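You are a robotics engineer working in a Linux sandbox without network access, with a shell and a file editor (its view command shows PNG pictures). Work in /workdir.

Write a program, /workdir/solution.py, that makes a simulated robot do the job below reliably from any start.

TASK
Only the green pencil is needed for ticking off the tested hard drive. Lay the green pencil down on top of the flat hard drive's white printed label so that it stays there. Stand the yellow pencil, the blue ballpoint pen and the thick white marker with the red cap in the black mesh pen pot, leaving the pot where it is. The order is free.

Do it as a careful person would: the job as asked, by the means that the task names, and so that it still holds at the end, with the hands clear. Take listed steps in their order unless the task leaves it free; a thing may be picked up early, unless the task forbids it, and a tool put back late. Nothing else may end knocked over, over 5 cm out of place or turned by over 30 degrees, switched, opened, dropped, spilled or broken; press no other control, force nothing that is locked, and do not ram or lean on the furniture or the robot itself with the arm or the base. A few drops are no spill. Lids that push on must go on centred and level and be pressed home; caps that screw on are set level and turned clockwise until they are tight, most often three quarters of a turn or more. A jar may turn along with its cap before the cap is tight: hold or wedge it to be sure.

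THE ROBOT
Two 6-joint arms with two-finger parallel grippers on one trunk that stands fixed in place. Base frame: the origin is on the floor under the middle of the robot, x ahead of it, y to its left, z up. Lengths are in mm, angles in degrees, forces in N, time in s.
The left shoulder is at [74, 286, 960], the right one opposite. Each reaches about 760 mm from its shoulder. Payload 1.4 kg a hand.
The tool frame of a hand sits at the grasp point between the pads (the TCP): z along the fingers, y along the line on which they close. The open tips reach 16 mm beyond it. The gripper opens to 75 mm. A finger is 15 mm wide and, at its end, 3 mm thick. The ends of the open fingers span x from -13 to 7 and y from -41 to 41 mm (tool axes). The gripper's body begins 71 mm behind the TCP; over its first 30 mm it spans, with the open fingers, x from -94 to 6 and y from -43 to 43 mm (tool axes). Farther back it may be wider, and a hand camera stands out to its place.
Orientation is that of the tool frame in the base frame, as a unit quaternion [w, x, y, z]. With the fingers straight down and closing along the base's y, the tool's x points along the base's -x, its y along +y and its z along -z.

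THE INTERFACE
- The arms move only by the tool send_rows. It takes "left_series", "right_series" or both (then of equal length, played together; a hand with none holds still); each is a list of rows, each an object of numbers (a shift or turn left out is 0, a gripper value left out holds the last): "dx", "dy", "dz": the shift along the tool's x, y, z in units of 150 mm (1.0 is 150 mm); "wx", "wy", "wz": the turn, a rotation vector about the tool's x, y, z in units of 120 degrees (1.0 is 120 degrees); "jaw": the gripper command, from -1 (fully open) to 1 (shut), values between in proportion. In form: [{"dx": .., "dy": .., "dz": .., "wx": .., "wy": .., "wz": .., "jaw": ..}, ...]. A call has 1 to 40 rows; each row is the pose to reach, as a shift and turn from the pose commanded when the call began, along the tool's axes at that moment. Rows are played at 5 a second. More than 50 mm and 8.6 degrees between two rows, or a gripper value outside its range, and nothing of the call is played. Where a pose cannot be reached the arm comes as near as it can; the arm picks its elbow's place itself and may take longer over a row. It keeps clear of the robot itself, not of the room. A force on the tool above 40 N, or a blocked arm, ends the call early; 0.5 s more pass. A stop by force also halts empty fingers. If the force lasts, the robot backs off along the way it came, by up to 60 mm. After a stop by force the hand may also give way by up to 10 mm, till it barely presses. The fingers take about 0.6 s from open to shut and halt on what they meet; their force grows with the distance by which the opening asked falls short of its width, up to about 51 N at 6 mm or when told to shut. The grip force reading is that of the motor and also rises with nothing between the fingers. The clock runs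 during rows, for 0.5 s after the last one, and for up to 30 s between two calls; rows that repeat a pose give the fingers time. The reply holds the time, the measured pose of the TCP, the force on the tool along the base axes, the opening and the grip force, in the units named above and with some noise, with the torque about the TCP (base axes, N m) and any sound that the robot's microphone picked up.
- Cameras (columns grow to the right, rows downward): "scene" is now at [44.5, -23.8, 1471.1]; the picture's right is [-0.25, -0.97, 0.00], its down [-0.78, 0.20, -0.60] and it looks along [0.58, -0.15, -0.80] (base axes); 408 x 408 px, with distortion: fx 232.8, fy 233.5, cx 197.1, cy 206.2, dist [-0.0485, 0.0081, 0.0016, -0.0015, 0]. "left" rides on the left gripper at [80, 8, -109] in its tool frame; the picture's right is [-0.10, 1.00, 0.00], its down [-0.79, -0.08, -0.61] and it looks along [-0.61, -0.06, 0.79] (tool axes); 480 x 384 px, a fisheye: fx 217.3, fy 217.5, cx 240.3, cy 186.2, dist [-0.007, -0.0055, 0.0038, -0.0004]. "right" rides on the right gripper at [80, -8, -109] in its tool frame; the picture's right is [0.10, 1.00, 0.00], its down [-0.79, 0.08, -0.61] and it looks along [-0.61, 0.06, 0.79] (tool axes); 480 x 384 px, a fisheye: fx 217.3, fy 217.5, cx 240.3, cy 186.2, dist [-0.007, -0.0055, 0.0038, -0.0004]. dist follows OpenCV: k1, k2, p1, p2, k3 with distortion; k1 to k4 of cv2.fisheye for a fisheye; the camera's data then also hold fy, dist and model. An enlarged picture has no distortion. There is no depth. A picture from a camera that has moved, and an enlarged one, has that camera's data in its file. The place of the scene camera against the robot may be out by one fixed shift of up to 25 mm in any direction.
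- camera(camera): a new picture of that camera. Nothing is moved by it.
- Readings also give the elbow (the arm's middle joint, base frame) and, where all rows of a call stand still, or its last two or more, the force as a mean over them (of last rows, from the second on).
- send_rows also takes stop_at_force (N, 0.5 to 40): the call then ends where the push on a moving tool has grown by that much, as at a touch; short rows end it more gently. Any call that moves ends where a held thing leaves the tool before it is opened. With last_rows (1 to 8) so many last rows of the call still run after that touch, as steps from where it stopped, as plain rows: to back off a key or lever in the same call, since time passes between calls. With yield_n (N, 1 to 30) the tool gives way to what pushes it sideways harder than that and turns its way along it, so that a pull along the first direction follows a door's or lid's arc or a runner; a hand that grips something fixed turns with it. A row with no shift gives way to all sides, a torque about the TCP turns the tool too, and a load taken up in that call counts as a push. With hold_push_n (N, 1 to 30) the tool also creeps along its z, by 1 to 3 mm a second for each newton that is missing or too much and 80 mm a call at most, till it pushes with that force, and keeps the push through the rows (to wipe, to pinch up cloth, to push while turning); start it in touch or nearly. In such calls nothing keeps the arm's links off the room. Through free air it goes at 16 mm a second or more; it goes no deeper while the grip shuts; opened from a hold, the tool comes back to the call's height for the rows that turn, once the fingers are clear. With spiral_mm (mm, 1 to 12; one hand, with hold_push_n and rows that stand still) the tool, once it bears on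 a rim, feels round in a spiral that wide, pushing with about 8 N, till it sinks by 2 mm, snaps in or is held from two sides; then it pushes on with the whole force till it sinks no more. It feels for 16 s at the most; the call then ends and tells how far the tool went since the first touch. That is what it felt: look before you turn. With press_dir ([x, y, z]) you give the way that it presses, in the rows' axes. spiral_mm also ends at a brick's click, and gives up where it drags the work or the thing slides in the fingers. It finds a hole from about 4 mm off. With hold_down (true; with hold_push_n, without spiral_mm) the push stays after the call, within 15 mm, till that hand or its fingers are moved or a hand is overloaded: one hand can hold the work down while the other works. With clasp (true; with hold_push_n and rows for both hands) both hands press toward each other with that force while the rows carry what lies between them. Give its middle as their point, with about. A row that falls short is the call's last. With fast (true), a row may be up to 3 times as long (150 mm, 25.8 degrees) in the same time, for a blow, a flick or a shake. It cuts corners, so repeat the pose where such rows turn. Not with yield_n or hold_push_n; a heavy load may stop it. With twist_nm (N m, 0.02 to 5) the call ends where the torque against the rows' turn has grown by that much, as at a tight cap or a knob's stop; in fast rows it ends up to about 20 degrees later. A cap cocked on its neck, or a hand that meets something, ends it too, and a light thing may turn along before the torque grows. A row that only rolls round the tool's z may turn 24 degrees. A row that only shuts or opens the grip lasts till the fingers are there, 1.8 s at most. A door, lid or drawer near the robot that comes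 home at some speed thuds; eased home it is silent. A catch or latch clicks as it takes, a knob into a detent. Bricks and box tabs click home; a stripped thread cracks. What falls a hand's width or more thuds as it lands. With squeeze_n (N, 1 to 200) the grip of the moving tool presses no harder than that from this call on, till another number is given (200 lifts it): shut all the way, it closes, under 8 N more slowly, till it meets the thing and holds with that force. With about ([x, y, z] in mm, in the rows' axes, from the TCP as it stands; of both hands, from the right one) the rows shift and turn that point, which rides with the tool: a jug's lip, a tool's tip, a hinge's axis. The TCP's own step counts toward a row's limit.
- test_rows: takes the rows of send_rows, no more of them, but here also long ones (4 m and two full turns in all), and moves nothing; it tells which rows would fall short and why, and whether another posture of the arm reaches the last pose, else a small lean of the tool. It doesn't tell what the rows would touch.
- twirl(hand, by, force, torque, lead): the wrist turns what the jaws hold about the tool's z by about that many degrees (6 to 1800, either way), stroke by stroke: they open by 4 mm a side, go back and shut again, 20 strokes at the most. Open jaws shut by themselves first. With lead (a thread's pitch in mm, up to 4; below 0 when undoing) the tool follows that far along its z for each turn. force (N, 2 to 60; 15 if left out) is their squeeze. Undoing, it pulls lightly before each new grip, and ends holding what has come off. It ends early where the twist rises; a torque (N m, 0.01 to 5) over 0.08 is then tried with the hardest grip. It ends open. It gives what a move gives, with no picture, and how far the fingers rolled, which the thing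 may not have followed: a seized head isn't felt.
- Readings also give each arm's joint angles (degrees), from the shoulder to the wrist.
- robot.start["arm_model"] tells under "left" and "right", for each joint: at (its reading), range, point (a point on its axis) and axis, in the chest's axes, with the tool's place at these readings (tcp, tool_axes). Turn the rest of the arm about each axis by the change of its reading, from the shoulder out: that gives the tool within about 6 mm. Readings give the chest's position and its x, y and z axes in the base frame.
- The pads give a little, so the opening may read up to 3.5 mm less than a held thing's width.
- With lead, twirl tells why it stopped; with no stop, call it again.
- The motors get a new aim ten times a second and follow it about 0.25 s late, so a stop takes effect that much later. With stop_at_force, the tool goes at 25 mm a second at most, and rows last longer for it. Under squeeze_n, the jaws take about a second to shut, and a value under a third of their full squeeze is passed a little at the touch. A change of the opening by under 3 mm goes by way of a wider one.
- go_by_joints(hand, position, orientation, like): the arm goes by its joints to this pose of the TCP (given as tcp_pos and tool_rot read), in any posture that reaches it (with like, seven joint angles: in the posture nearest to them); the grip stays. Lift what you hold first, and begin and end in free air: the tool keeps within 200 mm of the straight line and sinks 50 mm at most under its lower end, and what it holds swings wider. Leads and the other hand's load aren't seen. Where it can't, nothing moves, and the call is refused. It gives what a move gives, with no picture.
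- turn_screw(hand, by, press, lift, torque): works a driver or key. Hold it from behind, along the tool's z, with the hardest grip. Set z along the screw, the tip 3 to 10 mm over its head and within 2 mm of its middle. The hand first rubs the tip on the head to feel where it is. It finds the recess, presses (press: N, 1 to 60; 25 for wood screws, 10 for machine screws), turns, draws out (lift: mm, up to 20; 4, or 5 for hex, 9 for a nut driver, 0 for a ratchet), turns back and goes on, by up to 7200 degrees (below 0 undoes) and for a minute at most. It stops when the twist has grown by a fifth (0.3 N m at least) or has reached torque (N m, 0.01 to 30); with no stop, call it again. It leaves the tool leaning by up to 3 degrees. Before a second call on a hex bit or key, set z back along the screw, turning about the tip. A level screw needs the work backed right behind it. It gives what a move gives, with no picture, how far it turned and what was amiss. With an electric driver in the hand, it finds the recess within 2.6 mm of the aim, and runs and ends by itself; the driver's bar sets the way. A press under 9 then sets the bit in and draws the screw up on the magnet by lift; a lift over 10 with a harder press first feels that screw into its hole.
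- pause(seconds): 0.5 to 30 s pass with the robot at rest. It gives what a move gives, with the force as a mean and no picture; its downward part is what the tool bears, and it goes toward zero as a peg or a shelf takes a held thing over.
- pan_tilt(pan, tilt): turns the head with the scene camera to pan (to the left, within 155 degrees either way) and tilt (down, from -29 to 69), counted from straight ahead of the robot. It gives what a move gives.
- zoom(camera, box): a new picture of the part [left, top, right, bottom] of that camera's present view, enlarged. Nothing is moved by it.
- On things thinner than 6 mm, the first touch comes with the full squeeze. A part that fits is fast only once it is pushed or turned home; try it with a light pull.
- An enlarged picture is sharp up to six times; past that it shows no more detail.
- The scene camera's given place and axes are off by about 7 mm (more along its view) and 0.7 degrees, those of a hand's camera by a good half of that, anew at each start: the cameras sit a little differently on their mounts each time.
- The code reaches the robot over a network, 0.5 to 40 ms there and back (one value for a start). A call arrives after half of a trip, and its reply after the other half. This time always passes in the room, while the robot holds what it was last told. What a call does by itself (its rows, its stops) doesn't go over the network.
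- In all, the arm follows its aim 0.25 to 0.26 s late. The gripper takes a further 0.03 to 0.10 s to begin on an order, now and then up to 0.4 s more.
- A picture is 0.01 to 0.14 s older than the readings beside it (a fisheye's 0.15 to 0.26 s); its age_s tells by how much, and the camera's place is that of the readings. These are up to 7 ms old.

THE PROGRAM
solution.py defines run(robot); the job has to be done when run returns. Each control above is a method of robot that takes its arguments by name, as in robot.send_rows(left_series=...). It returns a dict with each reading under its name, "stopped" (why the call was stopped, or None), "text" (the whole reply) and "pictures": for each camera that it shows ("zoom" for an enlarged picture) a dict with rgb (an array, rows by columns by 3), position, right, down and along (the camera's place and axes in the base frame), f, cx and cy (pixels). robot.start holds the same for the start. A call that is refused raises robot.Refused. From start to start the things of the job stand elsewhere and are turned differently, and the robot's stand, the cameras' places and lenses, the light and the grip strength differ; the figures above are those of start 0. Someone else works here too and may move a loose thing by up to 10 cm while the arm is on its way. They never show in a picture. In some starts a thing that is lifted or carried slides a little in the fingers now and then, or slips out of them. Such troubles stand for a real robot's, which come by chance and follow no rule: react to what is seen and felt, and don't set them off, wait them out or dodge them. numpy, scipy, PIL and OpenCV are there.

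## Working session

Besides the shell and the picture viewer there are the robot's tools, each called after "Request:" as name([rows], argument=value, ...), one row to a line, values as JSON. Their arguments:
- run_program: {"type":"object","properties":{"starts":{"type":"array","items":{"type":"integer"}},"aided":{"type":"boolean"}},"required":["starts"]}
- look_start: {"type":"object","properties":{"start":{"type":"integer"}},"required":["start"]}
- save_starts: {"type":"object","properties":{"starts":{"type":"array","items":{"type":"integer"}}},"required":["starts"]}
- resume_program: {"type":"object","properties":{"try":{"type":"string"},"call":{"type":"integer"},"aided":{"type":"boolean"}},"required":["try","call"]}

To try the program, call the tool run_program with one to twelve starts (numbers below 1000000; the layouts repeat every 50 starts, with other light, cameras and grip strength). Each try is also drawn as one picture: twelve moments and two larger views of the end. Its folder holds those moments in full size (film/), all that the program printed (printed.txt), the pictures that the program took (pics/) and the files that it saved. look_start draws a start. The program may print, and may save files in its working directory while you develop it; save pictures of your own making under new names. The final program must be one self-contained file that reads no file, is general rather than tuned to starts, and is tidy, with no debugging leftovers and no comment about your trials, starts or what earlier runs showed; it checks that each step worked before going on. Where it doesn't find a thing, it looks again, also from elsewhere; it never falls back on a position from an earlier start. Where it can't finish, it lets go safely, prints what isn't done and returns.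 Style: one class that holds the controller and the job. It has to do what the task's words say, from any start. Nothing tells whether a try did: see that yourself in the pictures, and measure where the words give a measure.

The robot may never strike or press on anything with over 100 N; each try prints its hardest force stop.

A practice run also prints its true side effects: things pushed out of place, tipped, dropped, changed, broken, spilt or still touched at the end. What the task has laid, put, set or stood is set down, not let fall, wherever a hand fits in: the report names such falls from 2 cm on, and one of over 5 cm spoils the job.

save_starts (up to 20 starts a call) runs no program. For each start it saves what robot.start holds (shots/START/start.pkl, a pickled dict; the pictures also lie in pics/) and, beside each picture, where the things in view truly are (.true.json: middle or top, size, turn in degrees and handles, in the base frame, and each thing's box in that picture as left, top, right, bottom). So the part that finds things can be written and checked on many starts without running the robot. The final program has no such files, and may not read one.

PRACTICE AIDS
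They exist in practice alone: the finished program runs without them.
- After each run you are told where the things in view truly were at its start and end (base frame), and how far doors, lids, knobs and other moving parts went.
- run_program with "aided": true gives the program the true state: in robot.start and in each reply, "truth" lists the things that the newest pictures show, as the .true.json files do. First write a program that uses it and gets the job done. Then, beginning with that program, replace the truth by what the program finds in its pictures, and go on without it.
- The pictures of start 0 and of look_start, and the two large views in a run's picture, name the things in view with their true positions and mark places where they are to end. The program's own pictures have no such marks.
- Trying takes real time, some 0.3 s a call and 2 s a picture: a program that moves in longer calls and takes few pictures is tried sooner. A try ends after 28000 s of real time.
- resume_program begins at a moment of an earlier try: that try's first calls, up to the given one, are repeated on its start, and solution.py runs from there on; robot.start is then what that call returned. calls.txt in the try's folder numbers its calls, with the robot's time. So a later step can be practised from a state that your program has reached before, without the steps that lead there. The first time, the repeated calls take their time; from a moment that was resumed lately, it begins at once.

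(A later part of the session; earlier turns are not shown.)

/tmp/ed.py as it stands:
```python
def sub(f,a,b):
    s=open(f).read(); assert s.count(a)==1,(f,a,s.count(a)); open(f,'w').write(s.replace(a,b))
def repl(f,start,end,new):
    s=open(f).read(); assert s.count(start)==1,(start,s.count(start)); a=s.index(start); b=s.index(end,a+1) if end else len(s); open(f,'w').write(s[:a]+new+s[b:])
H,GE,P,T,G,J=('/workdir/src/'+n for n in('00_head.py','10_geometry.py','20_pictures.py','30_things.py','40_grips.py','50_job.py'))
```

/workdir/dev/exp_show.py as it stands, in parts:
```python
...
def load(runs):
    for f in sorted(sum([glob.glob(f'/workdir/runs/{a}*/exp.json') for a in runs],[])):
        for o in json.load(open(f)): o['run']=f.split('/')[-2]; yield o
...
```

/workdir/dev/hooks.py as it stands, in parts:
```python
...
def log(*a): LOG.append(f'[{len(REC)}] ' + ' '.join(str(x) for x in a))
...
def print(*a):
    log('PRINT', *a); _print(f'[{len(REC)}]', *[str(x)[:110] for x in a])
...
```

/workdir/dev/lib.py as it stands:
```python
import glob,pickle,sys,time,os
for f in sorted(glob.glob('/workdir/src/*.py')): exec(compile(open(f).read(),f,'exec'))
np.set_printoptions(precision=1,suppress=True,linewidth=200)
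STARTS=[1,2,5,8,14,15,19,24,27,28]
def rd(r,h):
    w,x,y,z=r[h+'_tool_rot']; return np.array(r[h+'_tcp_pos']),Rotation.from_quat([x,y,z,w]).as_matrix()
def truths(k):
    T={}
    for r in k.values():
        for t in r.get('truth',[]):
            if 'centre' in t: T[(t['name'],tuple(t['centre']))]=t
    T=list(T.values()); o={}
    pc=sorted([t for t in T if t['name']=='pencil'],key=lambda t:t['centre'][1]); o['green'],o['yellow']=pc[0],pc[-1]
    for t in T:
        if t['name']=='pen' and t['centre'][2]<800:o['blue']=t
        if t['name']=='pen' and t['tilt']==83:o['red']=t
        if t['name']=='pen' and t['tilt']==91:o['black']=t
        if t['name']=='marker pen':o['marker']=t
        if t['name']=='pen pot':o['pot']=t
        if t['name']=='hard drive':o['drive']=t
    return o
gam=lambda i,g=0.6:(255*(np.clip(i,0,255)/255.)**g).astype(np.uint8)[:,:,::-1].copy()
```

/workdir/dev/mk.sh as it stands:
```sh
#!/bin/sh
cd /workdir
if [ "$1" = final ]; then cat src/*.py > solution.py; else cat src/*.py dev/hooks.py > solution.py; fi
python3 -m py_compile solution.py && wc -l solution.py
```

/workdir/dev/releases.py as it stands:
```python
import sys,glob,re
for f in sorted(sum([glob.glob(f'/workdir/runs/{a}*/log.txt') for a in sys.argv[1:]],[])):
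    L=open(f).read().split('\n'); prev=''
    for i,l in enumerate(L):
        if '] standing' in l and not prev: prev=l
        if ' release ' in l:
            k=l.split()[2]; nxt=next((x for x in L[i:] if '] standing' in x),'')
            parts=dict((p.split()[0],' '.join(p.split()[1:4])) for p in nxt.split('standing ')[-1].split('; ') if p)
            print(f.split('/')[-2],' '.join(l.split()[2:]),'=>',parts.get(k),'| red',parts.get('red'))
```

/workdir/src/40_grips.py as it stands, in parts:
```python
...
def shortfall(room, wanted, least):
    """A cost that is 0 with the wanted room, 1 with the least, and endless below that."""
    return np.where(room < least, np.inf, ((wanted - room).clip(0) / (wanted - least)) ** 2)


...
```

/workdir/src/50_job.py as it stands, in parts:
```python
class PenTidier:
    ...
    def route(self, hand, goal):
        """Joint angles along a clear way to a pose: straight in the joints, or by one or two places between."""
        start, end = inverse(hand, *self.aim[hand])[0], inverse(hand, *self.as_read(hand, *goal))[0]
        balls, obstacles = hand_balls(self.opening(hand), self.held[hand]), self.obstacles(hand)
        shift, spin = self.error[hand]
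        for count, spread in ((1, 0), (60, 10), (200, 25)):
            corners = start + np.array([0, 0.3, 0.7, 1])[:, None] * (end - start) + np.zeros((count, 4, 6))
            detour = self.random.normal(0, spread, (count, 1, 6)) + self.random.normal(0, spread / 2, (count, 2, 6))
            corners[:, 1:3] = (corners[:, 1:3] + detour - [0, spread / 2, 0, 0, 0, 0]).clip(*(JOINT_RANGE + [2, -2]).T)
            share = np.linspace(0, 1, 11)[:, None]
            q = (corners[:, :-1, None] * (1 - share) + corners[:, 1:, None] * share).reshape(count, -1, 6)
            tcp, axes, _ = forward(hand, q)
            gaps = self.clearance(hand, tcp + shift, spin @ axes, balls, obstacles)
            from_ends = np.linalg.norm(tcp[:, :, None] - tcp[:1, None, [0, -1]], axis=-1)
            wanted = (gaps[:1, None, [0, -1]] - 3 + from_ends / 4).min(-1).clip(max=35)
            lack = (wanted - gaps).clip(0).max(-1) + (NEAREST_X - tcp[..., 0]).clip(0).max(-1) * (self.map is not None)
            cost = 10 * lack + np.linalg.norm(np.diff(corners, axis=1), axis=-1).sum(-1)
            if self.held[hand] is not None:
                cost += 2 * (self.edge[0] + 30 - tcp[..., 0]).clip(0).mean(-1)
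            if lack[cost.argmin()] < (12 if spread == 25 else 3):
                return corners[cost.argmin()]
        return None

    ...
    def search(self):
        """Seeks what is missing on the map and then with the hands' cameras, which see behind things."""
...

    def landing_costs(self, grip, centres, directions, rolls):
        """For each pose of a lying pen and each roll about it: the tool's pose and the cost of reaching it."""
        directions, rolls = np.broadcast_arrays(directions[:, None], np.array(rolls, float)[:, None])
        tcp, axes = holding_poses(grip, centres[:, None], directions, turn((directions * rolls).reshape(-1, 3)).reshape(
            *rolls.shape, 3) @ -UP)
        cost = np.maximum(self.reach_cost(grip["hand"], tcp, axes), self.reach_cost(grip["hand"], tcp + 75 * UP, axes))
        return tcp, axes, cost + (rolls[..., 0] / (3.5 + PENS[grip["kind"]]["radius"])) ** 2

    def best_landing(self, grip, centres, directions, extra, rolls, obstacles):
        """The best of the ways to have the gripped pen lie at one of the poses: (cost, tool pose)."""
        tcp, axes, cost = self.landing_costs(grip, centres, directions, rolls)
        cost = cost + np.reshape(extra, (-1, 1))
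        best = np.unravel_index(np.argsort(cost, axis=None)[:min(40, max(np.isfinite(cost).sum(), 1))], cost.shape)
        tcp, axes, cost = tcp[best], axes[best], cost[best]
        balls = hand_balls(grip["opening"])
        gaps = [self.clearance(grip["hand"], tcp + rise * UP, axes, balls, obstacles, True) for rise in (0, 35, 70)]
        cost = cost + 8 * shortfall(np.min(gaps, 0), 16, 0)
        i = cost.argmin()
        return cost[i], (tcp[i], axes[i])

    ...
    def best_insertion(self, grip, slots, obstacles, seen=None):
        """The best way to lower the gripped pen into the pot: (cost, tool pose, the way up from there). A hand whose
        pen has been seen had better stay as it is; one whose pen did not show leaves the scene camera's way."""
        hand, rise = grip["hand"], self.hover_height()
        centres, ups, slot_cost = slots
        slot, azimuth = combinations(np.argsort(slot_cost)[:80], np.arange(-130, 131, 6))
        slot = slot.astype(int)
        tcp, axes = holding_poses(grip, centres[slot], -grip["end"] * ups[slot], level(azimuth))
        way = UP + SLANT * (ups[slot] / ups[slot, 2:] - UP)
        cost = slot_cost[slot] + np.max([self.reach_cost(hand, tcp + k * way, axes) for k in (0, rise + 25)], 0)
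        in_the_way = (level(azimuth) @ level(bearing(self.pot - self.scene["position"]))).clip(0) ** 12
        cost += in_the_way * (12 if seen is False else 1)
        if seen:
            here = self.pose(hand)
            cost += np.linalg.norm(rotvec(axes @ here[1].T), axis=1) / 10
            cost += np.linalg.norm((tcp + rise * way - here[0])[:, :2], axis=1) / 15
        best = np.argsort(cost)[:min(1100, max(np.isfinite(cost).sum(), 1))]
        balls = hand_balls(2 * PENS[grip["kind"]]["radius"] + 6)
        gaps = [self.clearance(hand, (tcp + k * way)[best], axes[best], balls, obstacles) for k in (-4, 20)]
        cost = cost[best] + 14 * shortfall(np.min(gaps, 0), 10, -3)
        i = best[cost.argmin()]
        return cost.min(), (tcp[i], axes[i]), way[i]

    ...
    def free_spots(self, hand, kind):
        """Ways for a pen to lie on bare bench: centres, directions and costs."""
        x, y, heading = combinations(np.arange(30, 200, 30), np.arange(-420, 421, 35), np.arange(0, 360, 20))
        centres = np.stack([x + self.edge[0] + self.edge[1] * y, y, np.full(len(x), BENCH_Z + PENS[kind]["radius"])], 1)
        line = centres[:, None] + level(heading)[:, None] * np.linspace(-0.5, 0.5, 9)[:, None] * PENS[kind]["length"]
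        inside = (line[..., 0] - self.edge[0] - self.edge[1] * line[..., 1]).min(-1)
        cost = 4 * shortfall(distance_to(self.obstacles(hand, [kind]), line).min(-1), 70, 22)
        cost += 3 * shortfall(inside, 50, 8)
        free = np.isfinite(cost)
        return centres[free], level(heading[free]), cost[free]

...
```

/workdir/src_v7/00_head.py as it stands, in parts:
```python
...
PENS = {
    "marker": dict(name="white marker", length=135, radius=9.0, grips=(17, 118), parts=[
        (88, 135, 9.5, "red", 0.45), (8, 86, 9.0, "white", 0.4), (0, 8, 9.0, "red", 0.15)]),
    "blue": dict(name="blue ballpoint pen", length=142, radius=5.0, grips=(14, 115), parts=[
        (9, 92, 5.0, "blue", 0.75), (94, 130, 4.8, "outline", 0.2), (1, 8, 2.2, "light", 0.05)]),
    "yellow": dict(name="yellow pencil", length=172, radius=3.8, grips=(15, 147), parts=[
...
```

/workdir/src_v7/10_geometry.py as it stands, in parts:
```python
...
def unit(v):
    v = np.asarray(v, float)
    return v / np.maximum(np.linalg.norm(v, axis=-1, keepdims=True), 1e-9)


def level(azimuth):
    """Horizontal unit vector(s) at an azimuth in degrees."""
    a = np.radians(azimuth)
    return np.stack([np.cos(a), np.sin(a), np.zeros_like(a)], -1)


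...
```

```bash
cd /workdir; cut -c1-200 runs/042_start334/log.txt | grep -v "standing" | awk -F'[][]' '$2>=205 && $2<=420' ; echo; cut -c1-230 runs/042_start313/log.txt | awk -F'[][]' '$2>=255 && $2<=365' | grep -v "  look\|survey\|seen\|lying"; python dev/releases.py 040 042 | grep yellow
```

```text
[215] survey lift -13 pot [559.1  81.1 760. ] label 0.69 {'yellow': 0.87, 'green': 0.75} 4s
[218]   look left [-15.5 -28.7 -13.6   0.4   1.7   2.6] d [ 0.5  0.3 -7.8 -0.   1.2  0. ]
[221]   look right [-11.9 -17.   -9.1  -1.7   0.2  -0.9] d [-4.6 -0.5 -0.2 -0.6 -0.  -0.1]
[224] PLAN yellow left 1 pitch -10.0  skew 0 3s
[227]   look left [-10.8 -22.3  -7.5   3.2   0.7   4.2] d [ 4.7  6.4  6.1  2.8 -1.   1.6]
[227]   seen yellow 0.70 [-1.5 -5.   0. ] 1.4
[227]   seen yellow 0.69 [ 1.1 -2.5  0. ] 1.3
[227]   lying yellow [461.3 -24.9 763.8]
[241] touch [ 0.7  0.8 -6.7] [0.  0.1 0.1] F [2.8, -4.1, 3.2] lag 10.9
[242] grip 20.7 25.6
[243] PRINT Trying again: the left hand has missed the yellow pencil
[260] survey lift -13 pot [559.1  81.1 760. ] label 0.69 {'yellow': 0.87, 'green': 0.74} 5s
[260] PLAN yellow left 1 pitch -10.0  skew 0 3s
[263]   look left [-10.  -16.3  -9.2   1.3   0.3   2.7] d [ 0.8  6.  -1.7 -2.  -0.4 -1.5]
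[263]   seen yellow 0.74 [ 2.2 -2.1  0. ] -0.2
[263]   seen yellow 0.72 [5.2 1.  0. ] -0.3
[263]   lying yellow [459.2 -24.4 763.8]
[283] touch [ 3.4 -3.9 -9.2] [-1.  -1.1 -0.1] F [2.1, -2.8, 2.3] lag 9.2
[284] grip 21.8 24.7
[285] PRINT Trying again: the left hand has missed the yellow pencil
[302] survey lift -13 pot [559.1  81.1 760. ] label 0.69 {'yellow': 0.87, 'green': 0.75} 5s
[302] PLAN yellow left 1 pitch -10.0  skew 0 2s
[305]   look left [-10.3 -15.7  -9.    1.1   0.4   2.8] d [-0.3  0.7  0.2 -0.1  0.1  0.1]
[305]   seen yellow 0.73 [ 1.6 -1.9  0. ] -0.2
[305]   seen yellow 0.71 [4.3 0.4 0. ] -0.3
[305]   lying yellow [459.2 -24.4 763.8]
[320] touch [ 1.2 -2.  -9.1] [-0.2 -0.6  0.2] F [1.7, -1.0, 2.7] lag 9.0
[321] grip 19.5 26.0
[322] PRINT Trying again: the left hand has missed the yellow pencil
[339] survey lift -13 pot [559.1  81.1 760. ] label 0.69 {'yellow': 0.87, 'green': 0.75} 4s
[339] PLAN yellow right -1 pitch -10.0  skew 0 2s
[342]   look right [-13.4 -20.3  -6.4  -1.7  -0.5  -0.9] d [-1.5 -3.3  2.6  0.1 -0.8 -0.1]
[342]   seen yellow 0.65 [-0.1  0.5  0. ] -0.5
[342]   seen yellow 0.63 [ 1.  -2.9  0. ] -0.5
[342]   lying yellow [459.1 -24.4 763.8]
[352] touch [-1.3  0.2 -1.2] [-0.2  0.4  0. ] F [-2.4, -2.4, 2.4] lag 8.2
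[353] grip 5.5 28.3
[354]   insertion cost 0.0 gap 13 az 85 tilt 103 way [ 0. -0.  1.]
[355] STOP stopped in row 24 (right hand): the held thing left the tool; the commanded pose is now the measured one
[355] SOUND heard: thud
[355] PRINT Trying again: the right hand has lost the yellow pencil
[372] survey lift -13 pot [559.1  81.1 760. ] label 0.69 {'yellow': 0.9, 'green': 0.75} 4s
[375]   look left [-15.5 -29.9 -13.6   0.4   1.8   2.5] d [ -5.2 -14.2  -4.5  -0.7   1.4  -0.3]
[378]   look right [-12.7 -17.5  -8.6  -1.7   0.1  -1. ] d [ 0.7  2.8 -2.1 -0.1  0.6 -0. ]
[381] PLAN yellow left -1 pitch -20.0 restage skew 0 5s
[384]   look left [-14.  -28.   -5.3  -0.5   0.2   2.6] d [ 1.5  1.9  8.3 -0.9 -1.5  0.1]
[384]   seen yellow 0.93 [ 0.7 -0.1  0. ] 0.0
[384]   seen yellow 0.90 [ 1.7 -0.   0. ] -0.1
[384]   lying yellow [612.8 289.9 763.8]
[396] touch [-0.2  0.1 -4.9] [-0.  -0.2 -0. ] F [0.6, 0.1, 3.1] lag 9.0
[397] grip 5.5 27.8
[401]   look left [-16.4 -37.4  -8.2   0.1   1.8   2.6] d [-2.4 -9.4 -2.9  0.7  1.6 -0. ]
[414] touch [ 2.7 -0.1 -6.1] [-0.2 -0.3 -0.3] F [-2.7, -0.8, 1.8] lag 8.5

[271] HELD NOT SEEN yellow 6
[271]   insertion cost 4.0 gap 9 az -60 tilt 66 way [0.  0.1 1. ]
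[289] HELD NOT SEEN yellow 6
[289]   insertion cost 3.3 gap 11 az -60 tilt 66 way [0.  0.1 1. ]
[291] PRINT Trying again: something is in the way of the left hand
[292] grip 6.6 36.0
[310]   insertion cost 0.0 gap 26 az -49 tilt 63 way [0.  0.1 1. ]
[319] held yellow 0.74 [0.75, 0.76, 0.76] shift [-7.8  5.3 -3.1] 2.3deg 
[319]   insertion cost 0.6 gap 27 az -48 tilt 66 way [0.  0.1 1. ]
[337] touch [ 3.  -1.7 -0.5] [-0.3 -0.5 -0.3] F [-0.8, 0.7, 2.0] lag 6.8
[337]   release yellow 19@45>28@52 6deg 
[360] standing black 0.36 20@-172>31@-172 7deg ; red 0.79 18@-5>31@6 8deg ; blue 0.56 5@63>31@131 18deg ; marker 0.61 21@-79>21@-80 0deg ; yellow 0.44 23@8>31@110 24deg 
[362] PLAN green right 1 pitch -30.0  skew 0 0s
040_start250 yellow 21@47>29@47 5deg => 0.52 19@48>33@54 8deg | red 0.78 19@113>32@113 8deg
040_start252 yellow 25@6>32@9 4deg => 0.61 24@6>32@14 6deg | red 0.74 21@62>33@64 7deg
040_start253 yellow 22@5>30@9 5deg => 0.54 22@8>33@12 7deg | red 0.76 23@-105>32@-106 6deg
040_start257 yellow 20@33>28@31 5deg => 0.51 19@33>32@34 8deg | red 0.67 17@96>30@90 8deg
040_start261 yellow 21@-1>29@-0 5deg => 0.61 22@-1>32@-1 6deg | red 0.92 23@-103>33@-109 6deg
040_start268 yellow 19@12>27@13 5deg => 0.60 21@16>32@38 9deg | red 0.81 21@125>32@117 7deg
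040_start276 yellow 22@-0>30@-3 5deg => 0.44 27@-10>33@-8 4deg | red 0.75 21@-121>31@-133 7deg
040_start282 yellow 23@12>28@19 4deg => 0.43 36@-39>31@87 32deg | red 0.82 22@126>32@130 6deg
040_start283 yellow 21@-10>29@-11 5deg => 0.64 21@-14>33@-13 7deg | red 0.64 16@49>31@45 9deg
040_start284 yellow 20@130>29@135 5deg => 0.63 20@127>33@143 9deg | red 0.69 28@13>33@20 4deg
040_start288 yellow 19@-107>28@-113 6deg => 0.57 20@-110>32@-153 13deg | red 0.83 17@-62>31@-71 9deg
040_start289 yellow 20@-42>28@-45 5deg => 0.57 20@-31>33@-41 8deg | red 0.78 20@11>32@18 7deg
042_start300 yellow 20@57>28@62 5deg => 0.67 16@47>31@65 10deg | red 0.77 18@125>32@114 9deg
042_start305 yellow 23@-13>31@-9 5deg => 0.61 23@-10>32@-5 6deg | red 0.83 18@-130>32@-129 9deg
042_start313 yellow 19@45>28@52 6deg => 0.44 23@8>31@110 24deg | red 0.79 18@-5>31@6 8deg
042_start321 yellow 22@-58>30@-62 5deg => 0.63 24@-62>33@-72 6deg | red 0.84 20@56>32@51 7deg
042_start326 yellow 18@-70>27@-69 6deg => 0.66 21@-70>34@-74 8deg | red 0.85 22@-125>31@-131 6deg
042_start330 yellow 21@-34>29@-35 5deg => 0.58 24@-36>33@-42 5deg | red 0.72 18@25>31@18 8deg
042_start331 yellow 18@-42>27@-42 6deg => 0.38 36@17>34@-105 33deg | red 0.72 17@28>31@14 9deg
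042_start332 yellow 20@16>28@17 5deg => 0.69 23@23>32@24 5deg | red 0.82 21@133>31@133 6deg
042_start334 yellow 21@55>29@64 5deg => 0.46 22@68>32@102 11deg | red 0.67 14@19>30@21 10deg
042_start335 yellow 18@-29>27@-33 5deg => 0.52 36@16>32@-100 32deg | red 0.82 18@23>31@16 8deg
042_start336 yellow 19@-33>28@-35 5deg => 0.59 22@-33>33@-39 7deg | red 0.79 19@-90>32@-80 8deg
042_start337 yellow 18@145>28@145 6deg => 0.71 18@138>32@138 9deg | red 0.55 26@109>33@95 6deg
```

```bash
cd /workdir && python dev/releases.py 015 016 017 029 032 | grep " yellow" | cut -d'|' -f1 | sed 's/_start/ /' | sort -t' ' -k4,4n | awk '{printf "%s/%s %s %s => %s %s %s\n",$1,$2,$4,$5,$7,$8,$9}' | paste - - | column -t -s$'\t'
```

```text
bash: column: command not found
```

```bash
cd /workdir; cat dev/exp_blue.py dev/v.sh; for s in 331 335; do cut -c1-230 runs/042_start$s/log.txt | grep -B6 -A4 "release yellow" | grep -v "  look\|survey"; done
```

```text
import numpy as np
from scipy.spatial.transform import Rotation as R
def run(robot):
    def show(tag):
        r = robot.camera(camera="scene"); T = r.get("truth", [])
        c = np.array([t for t in T if t["name"] == "pen pot"][0]["centre"])
        P = [t for t in T if t["name"] == "pen" and t["centre"][2] > 800]
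        t = min(P, key=lambda t: np.linalg.norm((np.array(t["centre"]) - c)[:2]))
        print(tag, (np.array(t["centre"]) - c).round(1).tolist(), t["yaw"], t["foot_top_z"], end=' | '); return t
    s = robot.start
    hand = "left" if s["left_gripper_width"] < 30 else "right"
    w, x, y, z = s[hand + "_tool_rot"]; A = R.from_quat([x, y, z, w]).as_matrix()
    t = show("held"); a = np.radians(t["yaw"] + 180); out = np.array([np.cos(a), np.sin(a), 0]); up = np.array([0, 0, 1.]) + 0.18 * out
    if TILT or LIFT:
        spin = np.cross([0, 0, 1], out) * TILT; d = np.cross(np.radians(spin), 126 * up) + [0, 0, LIFT]
        row = dict(zip(("dx", "dy", "dz", "wx", "wy", "wz"), [*(A.T @ d / 150), *(A.T @ spin / 120)]))
        robot.send_rows(**{hand + "_series": [{k: v * f for k, v in row.items()} for f in (0.33, 0.66, 1, 1)]}); show("moved")
    robot.send_rows(**{hand + "_series": [dict(jaw=1 - 2 * (10 + 2 * SLACK) / 75)] * 3}); show("open")
    robot.send_rows(**{hand + "_series": [dict(zip(("dx", "dy", "dz"), A.T @ [0, 0, k * 11 / 150])) for k in range(1, 8)]}); show("up")
#!/bin/sh
cat /workdir/dev/exp_blue.py > /workdir/solution.py; echo "TILT=$1; LIFT=$2; SLACK=$3" >> /workdir/solution.py
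[281]   insertion cost 0.0 gap 18 az 67 tilt 102 way [ 0. -0.  1.]
[290] held yellow 0.65 [0.84, 0.57, 0.3] shift [-4.3 -8.8  2.2] 2.1deg 
[290]   insertion cost 0.7 gap 17 az 67 tilt 104 way [ 0. -0.  1.]
[308] touch [-0.4  0.1 -1.9] [ 0.1 -0.1  0.2] F [-0.3, -0.7, 1.5] lag 6.9
[308]   release yellow 18@-42>27@-42 6deg 
[331] standing black 0.35 20@-164>31@-164 7deg ; red 0.72 17@28>31@14 9deg ; blue 0.52 2@-93>31@-133 17deg ; marker 0.55 24@98>21@113 4deg ; yellow 0.38 36@17>34@-105 33deg 
[232]   insertion cost 0.0 gap 20 az 80 tilt 92 way [ 0. -0.  1.]
[241] held yellow 0.75 [0.88, 0.7, 0.69] shift [-9.7  6.2 -1.2] 1.3deg 
[241]   insertion cost 0.6 gap 20 az 80 tilt 92 way [ 0. -0.  1.]
[260] touch [-0.2  0.8 -1.6] [ 0.4 -0.6 -0.1] F [-4.4, -2.1, 2.6] lag 9.4
[260]   release yellow 18@-29>27@-33 5deg 
[283] standing black 0.34 24@-166>31@-166 4deg ; red 0.82 18@23>31@16 8deg ; blue 0.49 29@-5>31@-145 31deg ; marker 0.65 18@111>20@107 1deg ; yellow 0.52 36@16>32@-100 32deg 
```

```bash
cd /workdir && python dev/releases.py 015 016 017 029 032 040 042 | grep " yellow" | python -c "
import sys,re,numpy as np
R=[]
for l in sys.stdin:
    m=re.search(r'(\S+) yellow (\d+)@(-?\d+)>(\d+)@(-?\d+) (\d+)deg => [\d.]+ (\d+)@(-?\d+)>(\d+)@(-?\d+) (\d+)deg',l)
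    if not m: print('?',l.strip()); continue
    v=list(map(int,m.groups()[1:])); R.append((m[1],*v))
for lo,hi in((0,8),(8,12),(12,15),(15,18),(18,20),(20,22),(22,30)):
    S=[r for r in R if lo<=r[1]<hi]; print(lo,hi,len(S),'diag',[(r[0],r[1],r[3],r[10]) for r in S if r[10]>21],'rolled',[(r[9]-r[4]+180)%360-180 for r in S if r[10]<=21])
"
```

```text
0 8 0 diag [] rolled []
8 12 0 diag [] rolled []
12 15 3 diag [('017_start163', 13, 26, 28)] rolled [0, 1]
15 18 10 diag [('017_start154', 17, 28, 34), ('017_start17', 17, 29, 31)] rolled [9, 0, 7, -7, 2, -4, 5, -9]
18 20 23 diag [('029_start218', 19, 27, 35), ('042_start313', 19, 28, 24), ('042_start331', 18, 27, 33), ('042_start335', 18, 27, 32)] rolled [4, 7, -3, -16, 3, -2, -12, 0, 1, 3, -6, -3, 11, 8, 25, -40, -5, -4, -7]
20 22 26 diag [('016_start100', 20, 31, 35)] rolled [1, -4, 9, 2, 4, 10, 0, 4, -7, -1, -2, 2, -1, 4, 6, 7, 3, -1, -2, 8, 4, 3, -7, 7, 38]
22 30 13 diag [('015_start15', 22, 30, 32), ('016_start123', 23, 30, 33), ('040_start282', 23, 28, 32)] rolled [-4, 26, -3, 0, 0, 5, 3, -5, 4, -10]
```

```bash
cd /workdir && cat > dev/rel3.py <<'E'
exec(open('dev/lib.py').read())
import re
out=[]
for f in sorted(sum([glob.glob(f'runs/{a}_*/log.txt') for a in sys.argv[1:]],[])):
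    L=open(f).read().split('\n'); REC=None
    for i,l in enumerate(L):
        m=re.match(r'\[(\d+)\]\s+release (yellow|blue) (\d+)@(-?\d+)>(\d+)@(-?\d+)',l)
        if not m: continue
        if REC is None: _,REC=pickle.load(open(f[:-7]+'rec.pkl','rb'))
        n=int(m[1]); k=m[2]; nxt=next((x for x in L[i:] if '] standing' in x),'')
        e=re.search(k+r' [\d.]+ (\d+)@(-?\d+)>(\d+)@(-?\d+) (\d+)deg',nxt)
        if not e: continue
        kw=REC[n][1]; h='left' if 'left_series' in kw else 'right'
        p,R=rd(REC[n-1][2],h); p2,_=rd(REC[n][2],h); p3,_=rd(REC[n+1][2],h)
        foot=int(m[3])*level(np.array(float(m[4]))); top=int(m[5])*level(np.array(float(m[6]))); lean=unit(top-foot)
        plan=[x for x in L[:i] if 'PLAN '+k in x][-1].split()
        t=re.search(r'touch \[(.*?)\].*lag (\S+)',L[i-1]); 
        out.append(dict(run=f.split('/')[1],call=n,kind=k,foot=int(m[3]),top=int(m[5]),end=int(plan[4]),side=abs(lean@R[:,1]),fwd=lean@R[:,2],slack=REC[n][2][h+'_gripper_width']/2-PENS[k]['radius'],
            tilt=np.degrees(np.arccos(-R[2,2])),dz=float(t[1].split()[2]),lag=float(t[2]),move=p2-p,rise=(p3-p2)[:2],res=int(e[5]),resfoot=int(e[1]),roll=(int(e[4])-int(m[6])+180)%360-180))
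pickle.dump(out,open('/tmp/rel3.pkl','wb'))
E
python dev/rel3.py 015 016 017 029 032 040 042; python - <<'E'
import pickle,numpy as np
np.set_printoptions(precision=1,suppress=True)
O=pickle.load(open('/tmp/rel3.pkl','rb'))
Y=[o for o in O if o['kind']=='yellow']
for o in sorted(Y,key=lambda o:(o['end'],o['side'])):
    print(o['run'],o['call'],'end',o['end'],f"side {o['side']:.2f} fwd {o['fwd']:.2f} slack {o['slack']:.1f} {o['foot']}>{o['top']} tilt {o['tilt']:.0f} dz {o['dz']} lag {o['lag']}",o['move'],'roll',o['roll'],'DIAG' if o['res']>21 else '')
E
```

```text
040_start250 341 end -1 side 0.04 fwd 0.95 slack 2.8 21>29 tilt 73 dz -2.2 lag 9.1 [-0.5 -0.2 -0.7] roll 7 
017_start102 304 end -1 side 0.10 fwd -1.00 slack 8.2 12>27 tilt 90 dz -1.9 lag 4.6 [0.  0.5 0.4] roll 0 
029_start200 333 end -1 side 0.10 fwd 0.95 slack 3.2 20>30 tilt 72 dz -6.7 lag 9.8 [-0.1  0.1 -0.1] roll -1 
016_start100 307 end -1 side 0.17 fwd 0.93 slack 2.7 20>31 tilt 71 dz -3.9 lag 9.7 [-1.  -0.3 -2. ] roll 72 DIAG
040_start252 302 end -1 side 0.23 fwd 0.90 slack 2.8 25>32 tilt 67 dz -4.0 lag 11.5 [ 0.   0.  -0.1] roll 5 
042_start326 304 end -1 side 0.47 fwd -0.85 slack 7.9 18>27 tilt 75 dz -1.4 lag 5.4 [-0.2 -0.2 -0.7] roll -5 
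029_start226 303 end -1 side 0.69 fwd -0.71 slack 3.2 16>26 tilt 76 dz -3.2 lag 6.6 [ 0.   0.  -0.1] roll 5 
017_start151 308 end -1 side 0.73 fwd -0.67 slack 3.2 14>27 tilt 97 dz -3.5 lag 6.9 [0.5 0.6 0.6] roll 1 
040_start288 278 end -1 side 0.87 fwd -0.48 slack 2.8 19>28 tilt 90 dz -7.7 lag 4.0 [ 0.  -0.4 -0.4] roll -40 
040_start276 312 end -1 side 0.98 fwd 0.16 slack 2.8 22>30 tilt 70 dz -1.7 lag 10.2 [ 0.3 -0.6 -1.2] roll -5 
015_start26 308 end -1 side 0.98 fwd 0.15 slack 3.6 21>29 tilt 71 dz -4.5 lag 7.3 [-0.9 -0.3 -1.7] roll 9 
015_start28 374 end -1 side 0.99 fwd -0.07 slack 6.6 21>29 tilt 102 dz -1.2 lag 3.7 [0.  0.2 0.1] roll 2 
040_start289 299 end 1 side 0.02 fwd 1.00 slack 4.5 20>28 tilt 85 dz -1.9 lag 9.5 [ 0.1  0.3 -0.1] roll 4 
015_start16 262 end 1 side 0.02 fwd 1.00 slack 3.2 22>29 tilt 86 dz -5.3 lag 6.6 [-0.1  0.1 -0.1] roll -4 
015_start17 265 end 1 side 0.05 fwd 1.00 slack 3.0 21>29 tilt 86 dz -4.9 lag 5.7 [-0.2  0.1 -0.8] roll 1 
017_start17 211 end 1 side 0.05 fwd 0.99 slack 3.0 17>29 tilt 83 dz -4.8 lag 6.8 [-0.3 -0.1 -1. ] roll 8 DIAG
016_start111 343 end 1 side 0.06 fwd 0.99 slack 7.1 20>28 tilt 84 dz -0.3 lag 6.1 [ 0.  -0.2  0.1] roll 0 
032_start39 317 end 1 side 0.06 fwd 0.99 slack 3.0 21>29 tilt 85 dz -4.2 lag 9.4 [-0.7  0.  -1.6] roll 6 
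017_start159 208 end 1 side 0.07 fwd 0.98 slack 3.0 19>30 tilt 80 dz -1.3 lag 8.8 [0.1 0.1 0. ] roll 0 
015_start10 308 end 1 side 0.09 fwd 0.99 slack 3.2 18>29 tilt 84 dz -4.8 lag 8.5 [-0.1  0.   0. ] roll 4 
015_start25 259 end 1 side 0.09 fwd 0.79 slack 8.2 23>31 tilt 53 dz -2.1 lag 7.7 [-0.1 -0.1 -0.1] roll -3 
029_start221 218 end 1 side 0.09 fwd 1.00 slack 6.0 18>27 tilt 90 dz -4.8 lag 6.2 [-0.9  0.4 -2.4] roll -3 
017_start162 274 end 1 side 0.10 fwd 0.94 slack 6.6 19>30 tilt 70 dz -3.4 lag 8.7 [ 0.   0.  -0.1] roll 1 
016_start105 307 end 1 side 0.11 fwd 0.99 slack 4.5 20>28 tilt 83 dz 1.7 lag 8.3 [-0.3 -0.5 -0.1] roll 10 
016_start124 299 end 1 side 0.12 fwd 0.99 slack 2.9 19>27 tilt 94 dz -2.0 lag 6.7 [ 0.   0.  -0.1] roll -2 
016_start121 227 end 1 side 0.12 fwd 0.99 slack 7.1 20>28 tilt 91 dz -4.4 lag 8.9 [ 0.  -0.1 -1.3] roll -7 
029_start203 207 end 1 side 0.13 fwd 0.99 slack 6.0 21>29 tilt 86 dz -4.0 lag 8.2 [-0.1  0.1 -0.6] roll -2 
042_start305 323 end 1 side 0.13 fwd 0.99 slack 3.1 23>31 tilt 85 dz -7.1 lag 9.7 [-0.1  0.  -0.2] roll 4 
015_start20 322 end 1 side 0.13 fwd 0.98 slack 3.0 20>28 tilt 98 dz -6.9 lag 8.2 [ 0.   0.  -0.2] roll -4 
042_start321 228 end 1 side 0.14 fwd 0.99 slack 6.6 22>30 tilt 91 dz -6.4 lag 8.4 [-0.6  0.6 -1. ] roll -10 
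042_start330 312 end 1 side 0.15 fwd 0.99 slack 8.1 21>29 tilt 89 dz 0.2 lag 10.0 [-0.3  0.  -2.1] roll -7 
029_start212 268 end 1 side 0.16 fwd 0.95 slack 3.0 24>32 tilt 75 dz -9.3 lag 8.7 [ 0.1  0.  -0.1] roll 0 
017_start154 249 end 1 side 0.17 fwd 0.97 slack 3.2 17>28 tilt 79 dz -3.0 lag 9.8 [-0.8  0.4 -2.7] roll -70 DIAG
032_start33 296 end 1 side 0.18 fwd 0.98 slack 3.5 20>29 tilt 97 dz -4.3 lag 8.5 [-0.1 -0.2 -0.1] roll 4 
032_start38 305 end 1 side 0.19 fwd 0.98 slack 3.0 19>30 tilt 92 dz -4.9 lag 6.1 [-0.4  0.2 -0.9] roll 8 
017_start156 304 end 1 side 0.21 fwd 0.97 slack 8.1 17>28 tilt 83 dz -4.2 lag 9.0 [ 0.   0.  -0.1] roll -4 
040_start261 306 end 1 side 0.21 fwd 0.98 slack 6.1 21>29 tilt 87 dz -1.6 lag 6.4 [-0.2 -0.2 -0.2] roll -1 
029_start216 265 end 1 side 0.22 fwd 0.94 slack 3.0 19>28 tilt 74 dz -7.7 lag 5.8 [-0.8  0.2 -0.6] roll -6 
016_start102 300 end 1 side 0.23 fwd 0.97 slack 2.9 19>27 tilt 95 dz -3.5 lag 8.1 [ 0.  -0.1  0. ] roll -3 
040_start283 320 end 1 side 0.25 fwd 0.96 slack 3.0 21>29 tilt 99 dz -7.5 lag 8.1 [ 0.   0.  -0.1] roll -2 
016_start103 218 end 1 side 0.25 fwd 0.95 slack 3.0 20>29 tilt 79 dz -5.7 lag 10.0 [-0.3 -0.2 -2.3] roll 4 
040_start253 249 end 1 side 0.25 fwd 0.97 slack 4.6 22>30 tilt 87 dz -3.2 lag 8.3 [ 0.  -0.1 -0.1] roll 3 
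017_start163 255 end 1 side 0.26 fwd -0.97 slack 8.1 13>26 tilt 88 dz -1.4 lag 8.3 [-0.4 -0.1 -0.9] roll 7 DIAG
042_start336 291 end 1 side 0.26 fwd 0.92 slack 3.0 19>28 tilt 74 dz -1.0 lag 6.7 [ 0.   0.  -0.1] roll -4 
015_start29 273 end 1 side 0.32 fwd 0.94 slack 5.0 17>29 tilt 84 dz -1.3 lag 8.5 [-1.   0.3 -1.9] roll 0 
029_start207 303 end 1 side 0.32 fwd 0.94 slack 3.0 21>29 tilt 85 dz -2.7 lag 9.0 [-0.4 -0.1 -1.4] roll 2 
015_start27 288 end 1 side 0.35 fwd -0.84 slack 8.0 18>27 tilt 63 dz -4.2 lag 5.8 [-0.3  0.3 -1.2] roll 7 
015_start19 204 end 1 side 0.37 fwd 0.90 slack 3.6 23>30 tilt 77 dz -2.7 lag 8.2 [-0.9  0.9 -0.7] roll 26 
042_start300 322 end 1 side 0.41 fwd 0.91 slack 2.9 20>28 tilt 94 dz -4.2 lag 8.5 [ 0.  -0.1 -0.3] roll 3 
040_start284 384 end 1 side 0.42 fwd -0.90 slack 8.1 20>29 tilt 96 dz -5.3 lag 6.4 [-0.5  0.6  0.4] roll 8 
032_start34 440 end 1 side 0.42 fwd 0.90 slack 3.2 19>30 tilt 85 dz -11.5 lag 9.3 [ 0.  -0.1 -0.2] roll 11 
016_start123 301 end 1 side 0.44 fwd 0.89 slack 3.0 23>30 tilt 86 dz -0.9 lag 10.0 [ 0.   0.2 -0.1] roll -66 DIAG
029_start229 251 end 1 side 0.50 fwd 0.86 slack 3.1 16>26 tilt 85 dz -1.4 lag 5.4 [0.9 1.4 0.4] roll -9 
042_start337 262 end 1 side 0.53 fwd -0.84 slack 8.1 18>28 tilt 96 dz -3.1 lag 5.0 [0.1 0.  0.1] roll -7 
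029_start223 306 end 1 side 0.54 fwd 0.84 slack 2.8 21>29 tilt 87 dz -4.4 lag 8.1 [ 0.   0.3 -0.3] roll -1 
029_start214 315 end 1 side 0.57 fwd -0.82 slack 3.2 18>27 tilt 95 dz -6.1 lag 5.1 [0.2 1.2 0.2] roll 3 
017_start114 356 end 1 side 0.58 fwd -0.80 slack 6.1 17>28 tilt 96 dz -5.8 lag 6.9 [0.  0.  0.2] roll 7 
016_start114 311 end 1 side 0.59 fwd -0.80 slack 6.5 20>29 tilt 94 dz -5.1 lag 4.7 [-0.1 -0.1 -0.6] roll 4 
040_start257 430 end 1 side 0.60 fwd 0.80 slack 3.0 20>28 tilt 87 dz -5.0 lag 9.0 [ 0.  -0.7 -1.5] roll 3 
042_start334 538 end 1 side 0.70 fwd -0.63 slack 3.5 21>29 tilt 60 dz -8.9 lag 10.3 [-1.8  0.1 -1.7] roll 38 
016_start118 315 end 1 side 0.73 fwd -0.61 slack 2.9 19>28 tilt 104 dz -4.8 lag 3.5 [0.1 0.5 0. ] roll 3 
042_start335 260 end 1 side 0.84 fwd -0.53 slack 8.1 18>27 tilt 94 dz -1.6 lag 9.4 [ 0.8 -1.3  1. ] roll -67 DIAG
015_start22 305 end 1 side 0.84 fwd -0.54 slack 8.1 17>26 tilt 93 dz -2.8 lag 4.5 [0.  0.1 0. ] roll 9 
017_start123 332 end 1 side 0.88 fwd 0.48 slack 4.0 17>28 tilt 98 dz -0.7 lag 9.3 [ 0.8 -0.1 -1.5] roll -7 
017_start15 321 end 1 side 0.90 fwd -0.39 slack 7.5 16>28 tilt 94 dz -4.5 lag 4.0 [ 0.2  0.1 -0.8] roll 2 
042_start313 337 end 1 side 0.91 fwd -0.41 slack 8.0 19>28 tilt 69 dz -0.5 lag 6.8 [-0.2  0.  -0.2] roll 58 DIAG
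016_start107 360 end 1 side 0.91 fwd 0.35 slack 3.1 23>30 tilt 77 dz -4.1 lag 5.8 [-1.6  0.3 -3.2] roll 0 
042_start331 308 end 1 side 0.94 fwd -0.28 slack 8.0 18>27 tilt 103 dz -1.9 lag 6.9 [ 0.1  0.2 -0.2] roll -63 DIAG
029_start218 300 end 1 side 0.95 fwd 0.26 slack 2.9 19>27 tilt 99 dz -2.8 lag 8.1 [-0.1 -0.1 -1. ] roll -101 DIAG
040_start282 258 end 1 side 0.95 fwd -0.25 slack 3.0 23>28 tilt 110 dz 7.3 lag 8.4 [ 0.8  0.4 -2.4] roll 68 DIAG
015_start15 327 end 1 side 0.98 fwd -0.18 slack 8.1 22>30 tilt 90 dz -3.6 lag 7.8 [-0.3 -0.1 -2.3] roll 67 DIAG
042_start332 255 end 1 side 0.98 fwd 0.21 slack 2.9 20>28 tilt 100 dz -4.3 lag 5.5 [ 0.1  0.1 -0.3] roll 7 
040_start268 296 end 1 side 0.98 fwd 0.09 slack 3.0 19>27 tilt 100 dz -4.0 lag 7.8 [ 0.1  0.2 -0.3] roll 25 
017_start100 306 end 1 side 0.98 fwd 0.19 slack 7.2 19>29 tilt 90 dz -4.4 lag 10.9 [ 0.   0.2 -1.4] roll -12 
016_start108 227 end 1 side 0.99 fwd 0.13 slack 3.1 18>27 tilt 89 dz -5.6 lag 8.4 [ 0.  -0.1 -0.1] roll -16 
```

```bash
cd /workdir && python - <<'E'
import pickle,numpy as np
np.set_printoptions(precision=1,suppress=True)
O=pickle.load(open('/tmp/rel3.pkl','rb'))
Y=[o for o in O if o['kind']=='blue']
print(len(Y))
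for lo,hi in((0,.3),(.3,.6),(.6,.8),(.8,.93),(.93,1.1)):
    S=[o for o in Y if lo<=o['side']<hi]
    print(lo,hi,len(S),'rolls',[o['roll'] for o in S],'diag',[(o['run'],o['foot'],o['top'],round(o['slack']),round(o['fwd'],1),o['roll']) for o in S if o['res']>21])
E
```

```text
75
0 0.3 23 rolls [0, -2, 8, -4, -4, 5, -7, -3, 0, 11, 4, -4, 9, 3, -1, 7, -7, -1, 1, 0, 4, 12, 15] diag []
0.3 0.6 12 rolls [0, -15, -1, 9, -2, -2, -8, 4, 2, -12, 5, 1] diag []
0.6 0.8 9 rolls [-4, 24, 9, -9, -3, 12, -6, -15, 0] diag []
0.8 0.93 13 rolls [-1, -18, -28, 13, -4, -15, 24, -3, 12, 20, 11, -22, -11] diag []
0.93 1.1 18 rolls [13, 69, -69, 27, -18, 16, -16, -14, -1, 8, -8, -15, -25, -16, 5, -30, 12, -5] diag [('015_start17', 7, 25, 3, np.float64(-0.1), -69)]
```

```bash
cd /workdir && python - <<'E'
exec(open('/tmp/ed.py').read())
sub(J,'''        pen has been seen had better stay as it is; one whose pen did not show leaves the scene camera's way."""''',
'''        pen has been seen had better stay as it is; one whose pen did not show leaves the scene camera's way. A finger
        that the pencil leans on would drag it along the rim on leaving."""''')
sub(J,'''        cost += in_the_way * (12 if seen is False else 1)
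''','''        cost += in_the_way * (12 if seen is False else 1)
        if grip["kind"] == "yellow":
            cost += 5 * (axes[:, 2, 1] / np.linalg.norm(ups[slot, :2], axis=1)) ** 4
''')
E
(python dev/t_plan.py 0 2 3 11 1 4 13 15 18 > /tmp/plan_a.txt 2>&1 &  python dev/t_plan.py 5 6 7 8 9 10 22 23 26 > /tmp/plan_b.txt 2>&1; wait); cat /tmp/plan_a.txt /tmp/plan_b.txt | awk -F'|' '{split($1,a," "); print a[1],$3}'
```

```text
0  y: r+1 a-10 p0.5 i1.5 gap10 az2 s7 l6@-6 
2  y: l-1 a20 p0.6 i1.3 gap10 az14 s7 l6@12 
3  y: l+1 a0 p0.0 i0.1 gap12 az-40 s7 l6@-48 
11  y: l-1 a0 p0.0 >> l+1 a0 p0.0 i0.8 gap11 az8 s6 l6@12 
1  y: l-1 a10 p0.2 i0.9 gap11 az-41 s7 l6@-12 
4  y: l+1 a0 p0.0 >> l+1 a0 p0.0 i0.1 gap12 az-82 s8 l6@-84 
13  y: l+1 a10 p0.2 i0.0 gap18 az-52 s7 l6@126 
15  y: l+1 a10 p0.2 i0.6 gap11 az38 s7 l6@30 
18  y: l-1 a10 p0.8 i1.2 gap10 az-35 s7 l6@-6 
5  y: l-1 a0 p0.0 >> l+1 a0 p0.0 i0.5 gap12 az-16 s6 l6@-12 
6  y: r+1 a0 p1.2 i0.9 gap13 az-16 s8 l6@-48 
7  y: l-1 a0 p0.0 >> r+1 a0 p0.0 i0.5 gap12 az62 s8 l6@30 
8  y: l+1 a10 p0.2 i0.5 gap11 az38 s6 l6@48 
9  y: l+1 a-10 p0.2 i0.5 gap10 az-94 s7 l6@-102 
10  y: l-1 a-20 p0.6 >> l+1 a0 p0.0 i0.1 gap12 az-64 s7 l6@-66 
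22  y: l-1 a0 p0.0 >> l+1 a0 p0.0 i0.0 gap19 az-70 s7 l6@108 
23  y: l+1 a0 p0.5 i0.4 gap12 az-46 s7 l6@-18 
26  y: r-1 a10 p0.7 i0.0 gap15 az92 s7 l6@-72 
```

```bash
cd /workdir && python - <<'E'
exec(open('/tmp/ed.py').read())
sub(J,'''    def landing_costs(self, grip, centres, directions, rolls):''','''    def from_edge(self, points):
        return points[..., 0] - self.edge[0] - self.edge[1] * points[..., 1]

    def landing_costs(self, grip, centres, directions, rolls):''')
sub(J,'''        cost = cost + 8 * shortfall(np.min(gaps, 0), 16, 0)
''','''        cost = cost + 8 * shortfall(np.min(gaps, 0), 16, 0)
        cost += ((grip["opening"] / 2 + 8 - self.from_edge(tcp + 16 * axes[..., 2])).clip(0) / 4) ** 2
''')
sub(J,'''        inside = (line[..., 0] - self.edge[0] - self.edge[1] * line[..., 1]).min(-1)
''','')
sub(J,"cost += 3 * shortfall(inside, 50, 8)","cost += 3 * shortfall(self.from_edge(line).min(-1), 50, 8)")
sub(J,"cost += 2 * (self.edge[0] + 30 - tcp[..., 0]).clip(0).mean(-1)","cost += 2 * (30 - self.from_edge(tcp)).clip(0).mean(-1)")
sub(J,'''        """The best of the ways to have the gripped pen lie at one of the poses: (cost, tool pose)."""''',
'''        """The best of the ways to have the gripped pen lie at one of the poses: (cost, tool pose). A finger that comes
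        down beyond the bench's edge would catch on it."""''')
E
dev/mk.sh; cut -c1-230 runs/042_start313/log.txt | awk -F'[][]' '$2>=225 && $2<=312'; ls runs/042_start313/dbg*
```

```text
1660 solution.py
[225] grip 6.7 36.4
[226]   insertion cost 0.0 gap 18 az -70 tilt 94 way [0.  0.1 1. ]
[231]   look right [15.3  9.2  1.8 -1.2 -0.5 -1. ] d [-1.7 -0.2  0.8 -0.2  0.2 -0. ]
[234]   look right [16.  13.2 -2.1  0.4 -1.7 -0.3] d [ 0.7  4.  -3.9  1.5 -1.2  0.7]
[235] held yellow 0.74 [0.76, 0.73, 0.67] shift [ 18.8 -34.6   5.1] 28.4deg 
[235]   insertion cost 7.1 gap 7 az -54 tilt 65 way [0.  0.1 1. ]
[240]   look right [16.2 12.8 -1.9  0.4 -1.7 -0.2] d [ 0.2 -0.4  0.2  0.   0.   0.1]
[243]   look right [16.3 13.1 -1.9  0.4 -1.7 -0.3] d [ 0.2  0.3  0.  -0.1 -0.  -0.1]
[246]   look right [16.7 13.6 -2.8  0.4 -1.8 -0.2] d [ 0.4  0.5 -0.9  0.  -0.1  0.1]
[249]   look right [14.3 12.8 -2.7  0.3 -1.7 -0. ] d [-2.4 -0.8  0.1 -0.1  0.   0.2]
[252]   look right [14.5 14.3 -2.4  0.3 -1.7 -0. ] d [ 0.2  1.5  0.2  0.   0.  -0. ]
[253] HELD NOT SEEN yellow 6
[253]   insertion cost 3.6 gap 10 az -60 tilt 66 way [0.  0.1 1. ]
[258]   look right [15.9 12.8 -2.2  0.4 -1.8 -0.2] d [ 1.4 -1.5  0.3  0.1 -0.1 -0.1]
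[261]   look right [15.8 12.5 -2.2  0.4 -1.8 -0.2] d [-0.  -0.3 -0.   0.  -0.   0. ]
[264]   look right [17.2 12.5 -2.5  0.4 -1.7 -0.1] d [ 1.4  0.  -0.4  0.   0.1  0. ]
[267]   look right [18.1 13.3 -2.4  0.2 -1.6 -0.2] d [ 0.9  0.8  0.2 -0.2  0.1 -0.1]
[270]   look right [14.5 14.5 -2.7  0.3 -1.8 -0.1] d [-3.6  1.2 -0.3  0.1 -0.2  0.1]
[271] HELD NOT SEEN yellow 6
[271]   insertion cost 4.0 gap 9 az -60 tilt 66 way [0.  0.1 1. ]
[276]   look right [17.7 13.3 -3.1  0.4 -1.7 -0.2] d [ 3.2 -1.2 -0.4  0.1  0.  -0.1]
[279]   look right [15.2 13.7 -2.1  0.4 -1.7  0. ] d [-2.5  0.5  1.  -0.   0.   0.2]
[282]   look right [16.9 11.8 -2.3  0.6 -1.7 -0.1] d [ 1.7 -1.9 -0.2  0.2  0.  -0.1]
[285]   look right [16.3 13.2 -2.7  0.5 -1.8 -0.1] d [-0.6  1.3 -0.4 -0.1 -0.1 -0. ]
[288]   look right [14.6 13.7 -2.3  0.4 -1.8 -0. ] d [-1.7  0.6  0.4 -0.1 -0.1  0. ]
[289] HELD NOT SEEN yellow 6
[289]   insertion cost 3.3 gap 11 az -60 tilt 66 way [0.  0.1 1. ]
[291] PRINT Trying again: something is in the way of the left hand
[292] grip 6.6 36.0
[310] survey lift -8 pot [630.9 139.6 760. ] label 0.91 {'green': 0.89} 5s
[310]   insertion cost 0.0 gap 26 az -49 tilt 63 way [0.  0.1 1. ]
runs/042_start313/dbg_023_pot.jpg
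runs/042_start313/dbg_028_look.jpg
runs/042_start313/dbg_050_held.jpg
runs/042_start313/dbg_090_pot.jpg
runs/042_start313/dbg_095_look.jpg
runs/042_start313/dbg_112_look.jpg
runs/042_start313/dbg_142_look.jpg
runs/042_start313/dbg_165_held.jpg
runs/042_start313/dbg_208_pot.jpg
runs/042_start313/dbg_213_look.jpg
runs/042_start313/dbg_235_held.jpg
runs/042_start313/dbg_253_unseen.jpg
runs/042_start313/dbg_271_unseen.jpg
runs/042_start313/dbg_289_unseen.jpg
runs/042_start313/dbg_319_held.jpg
runs/042_start313/dbg_360_pot.jpg
runs/042_start313/dbg_365_look.jpg
runs/042_start313/dbg_380_look.jpg
```

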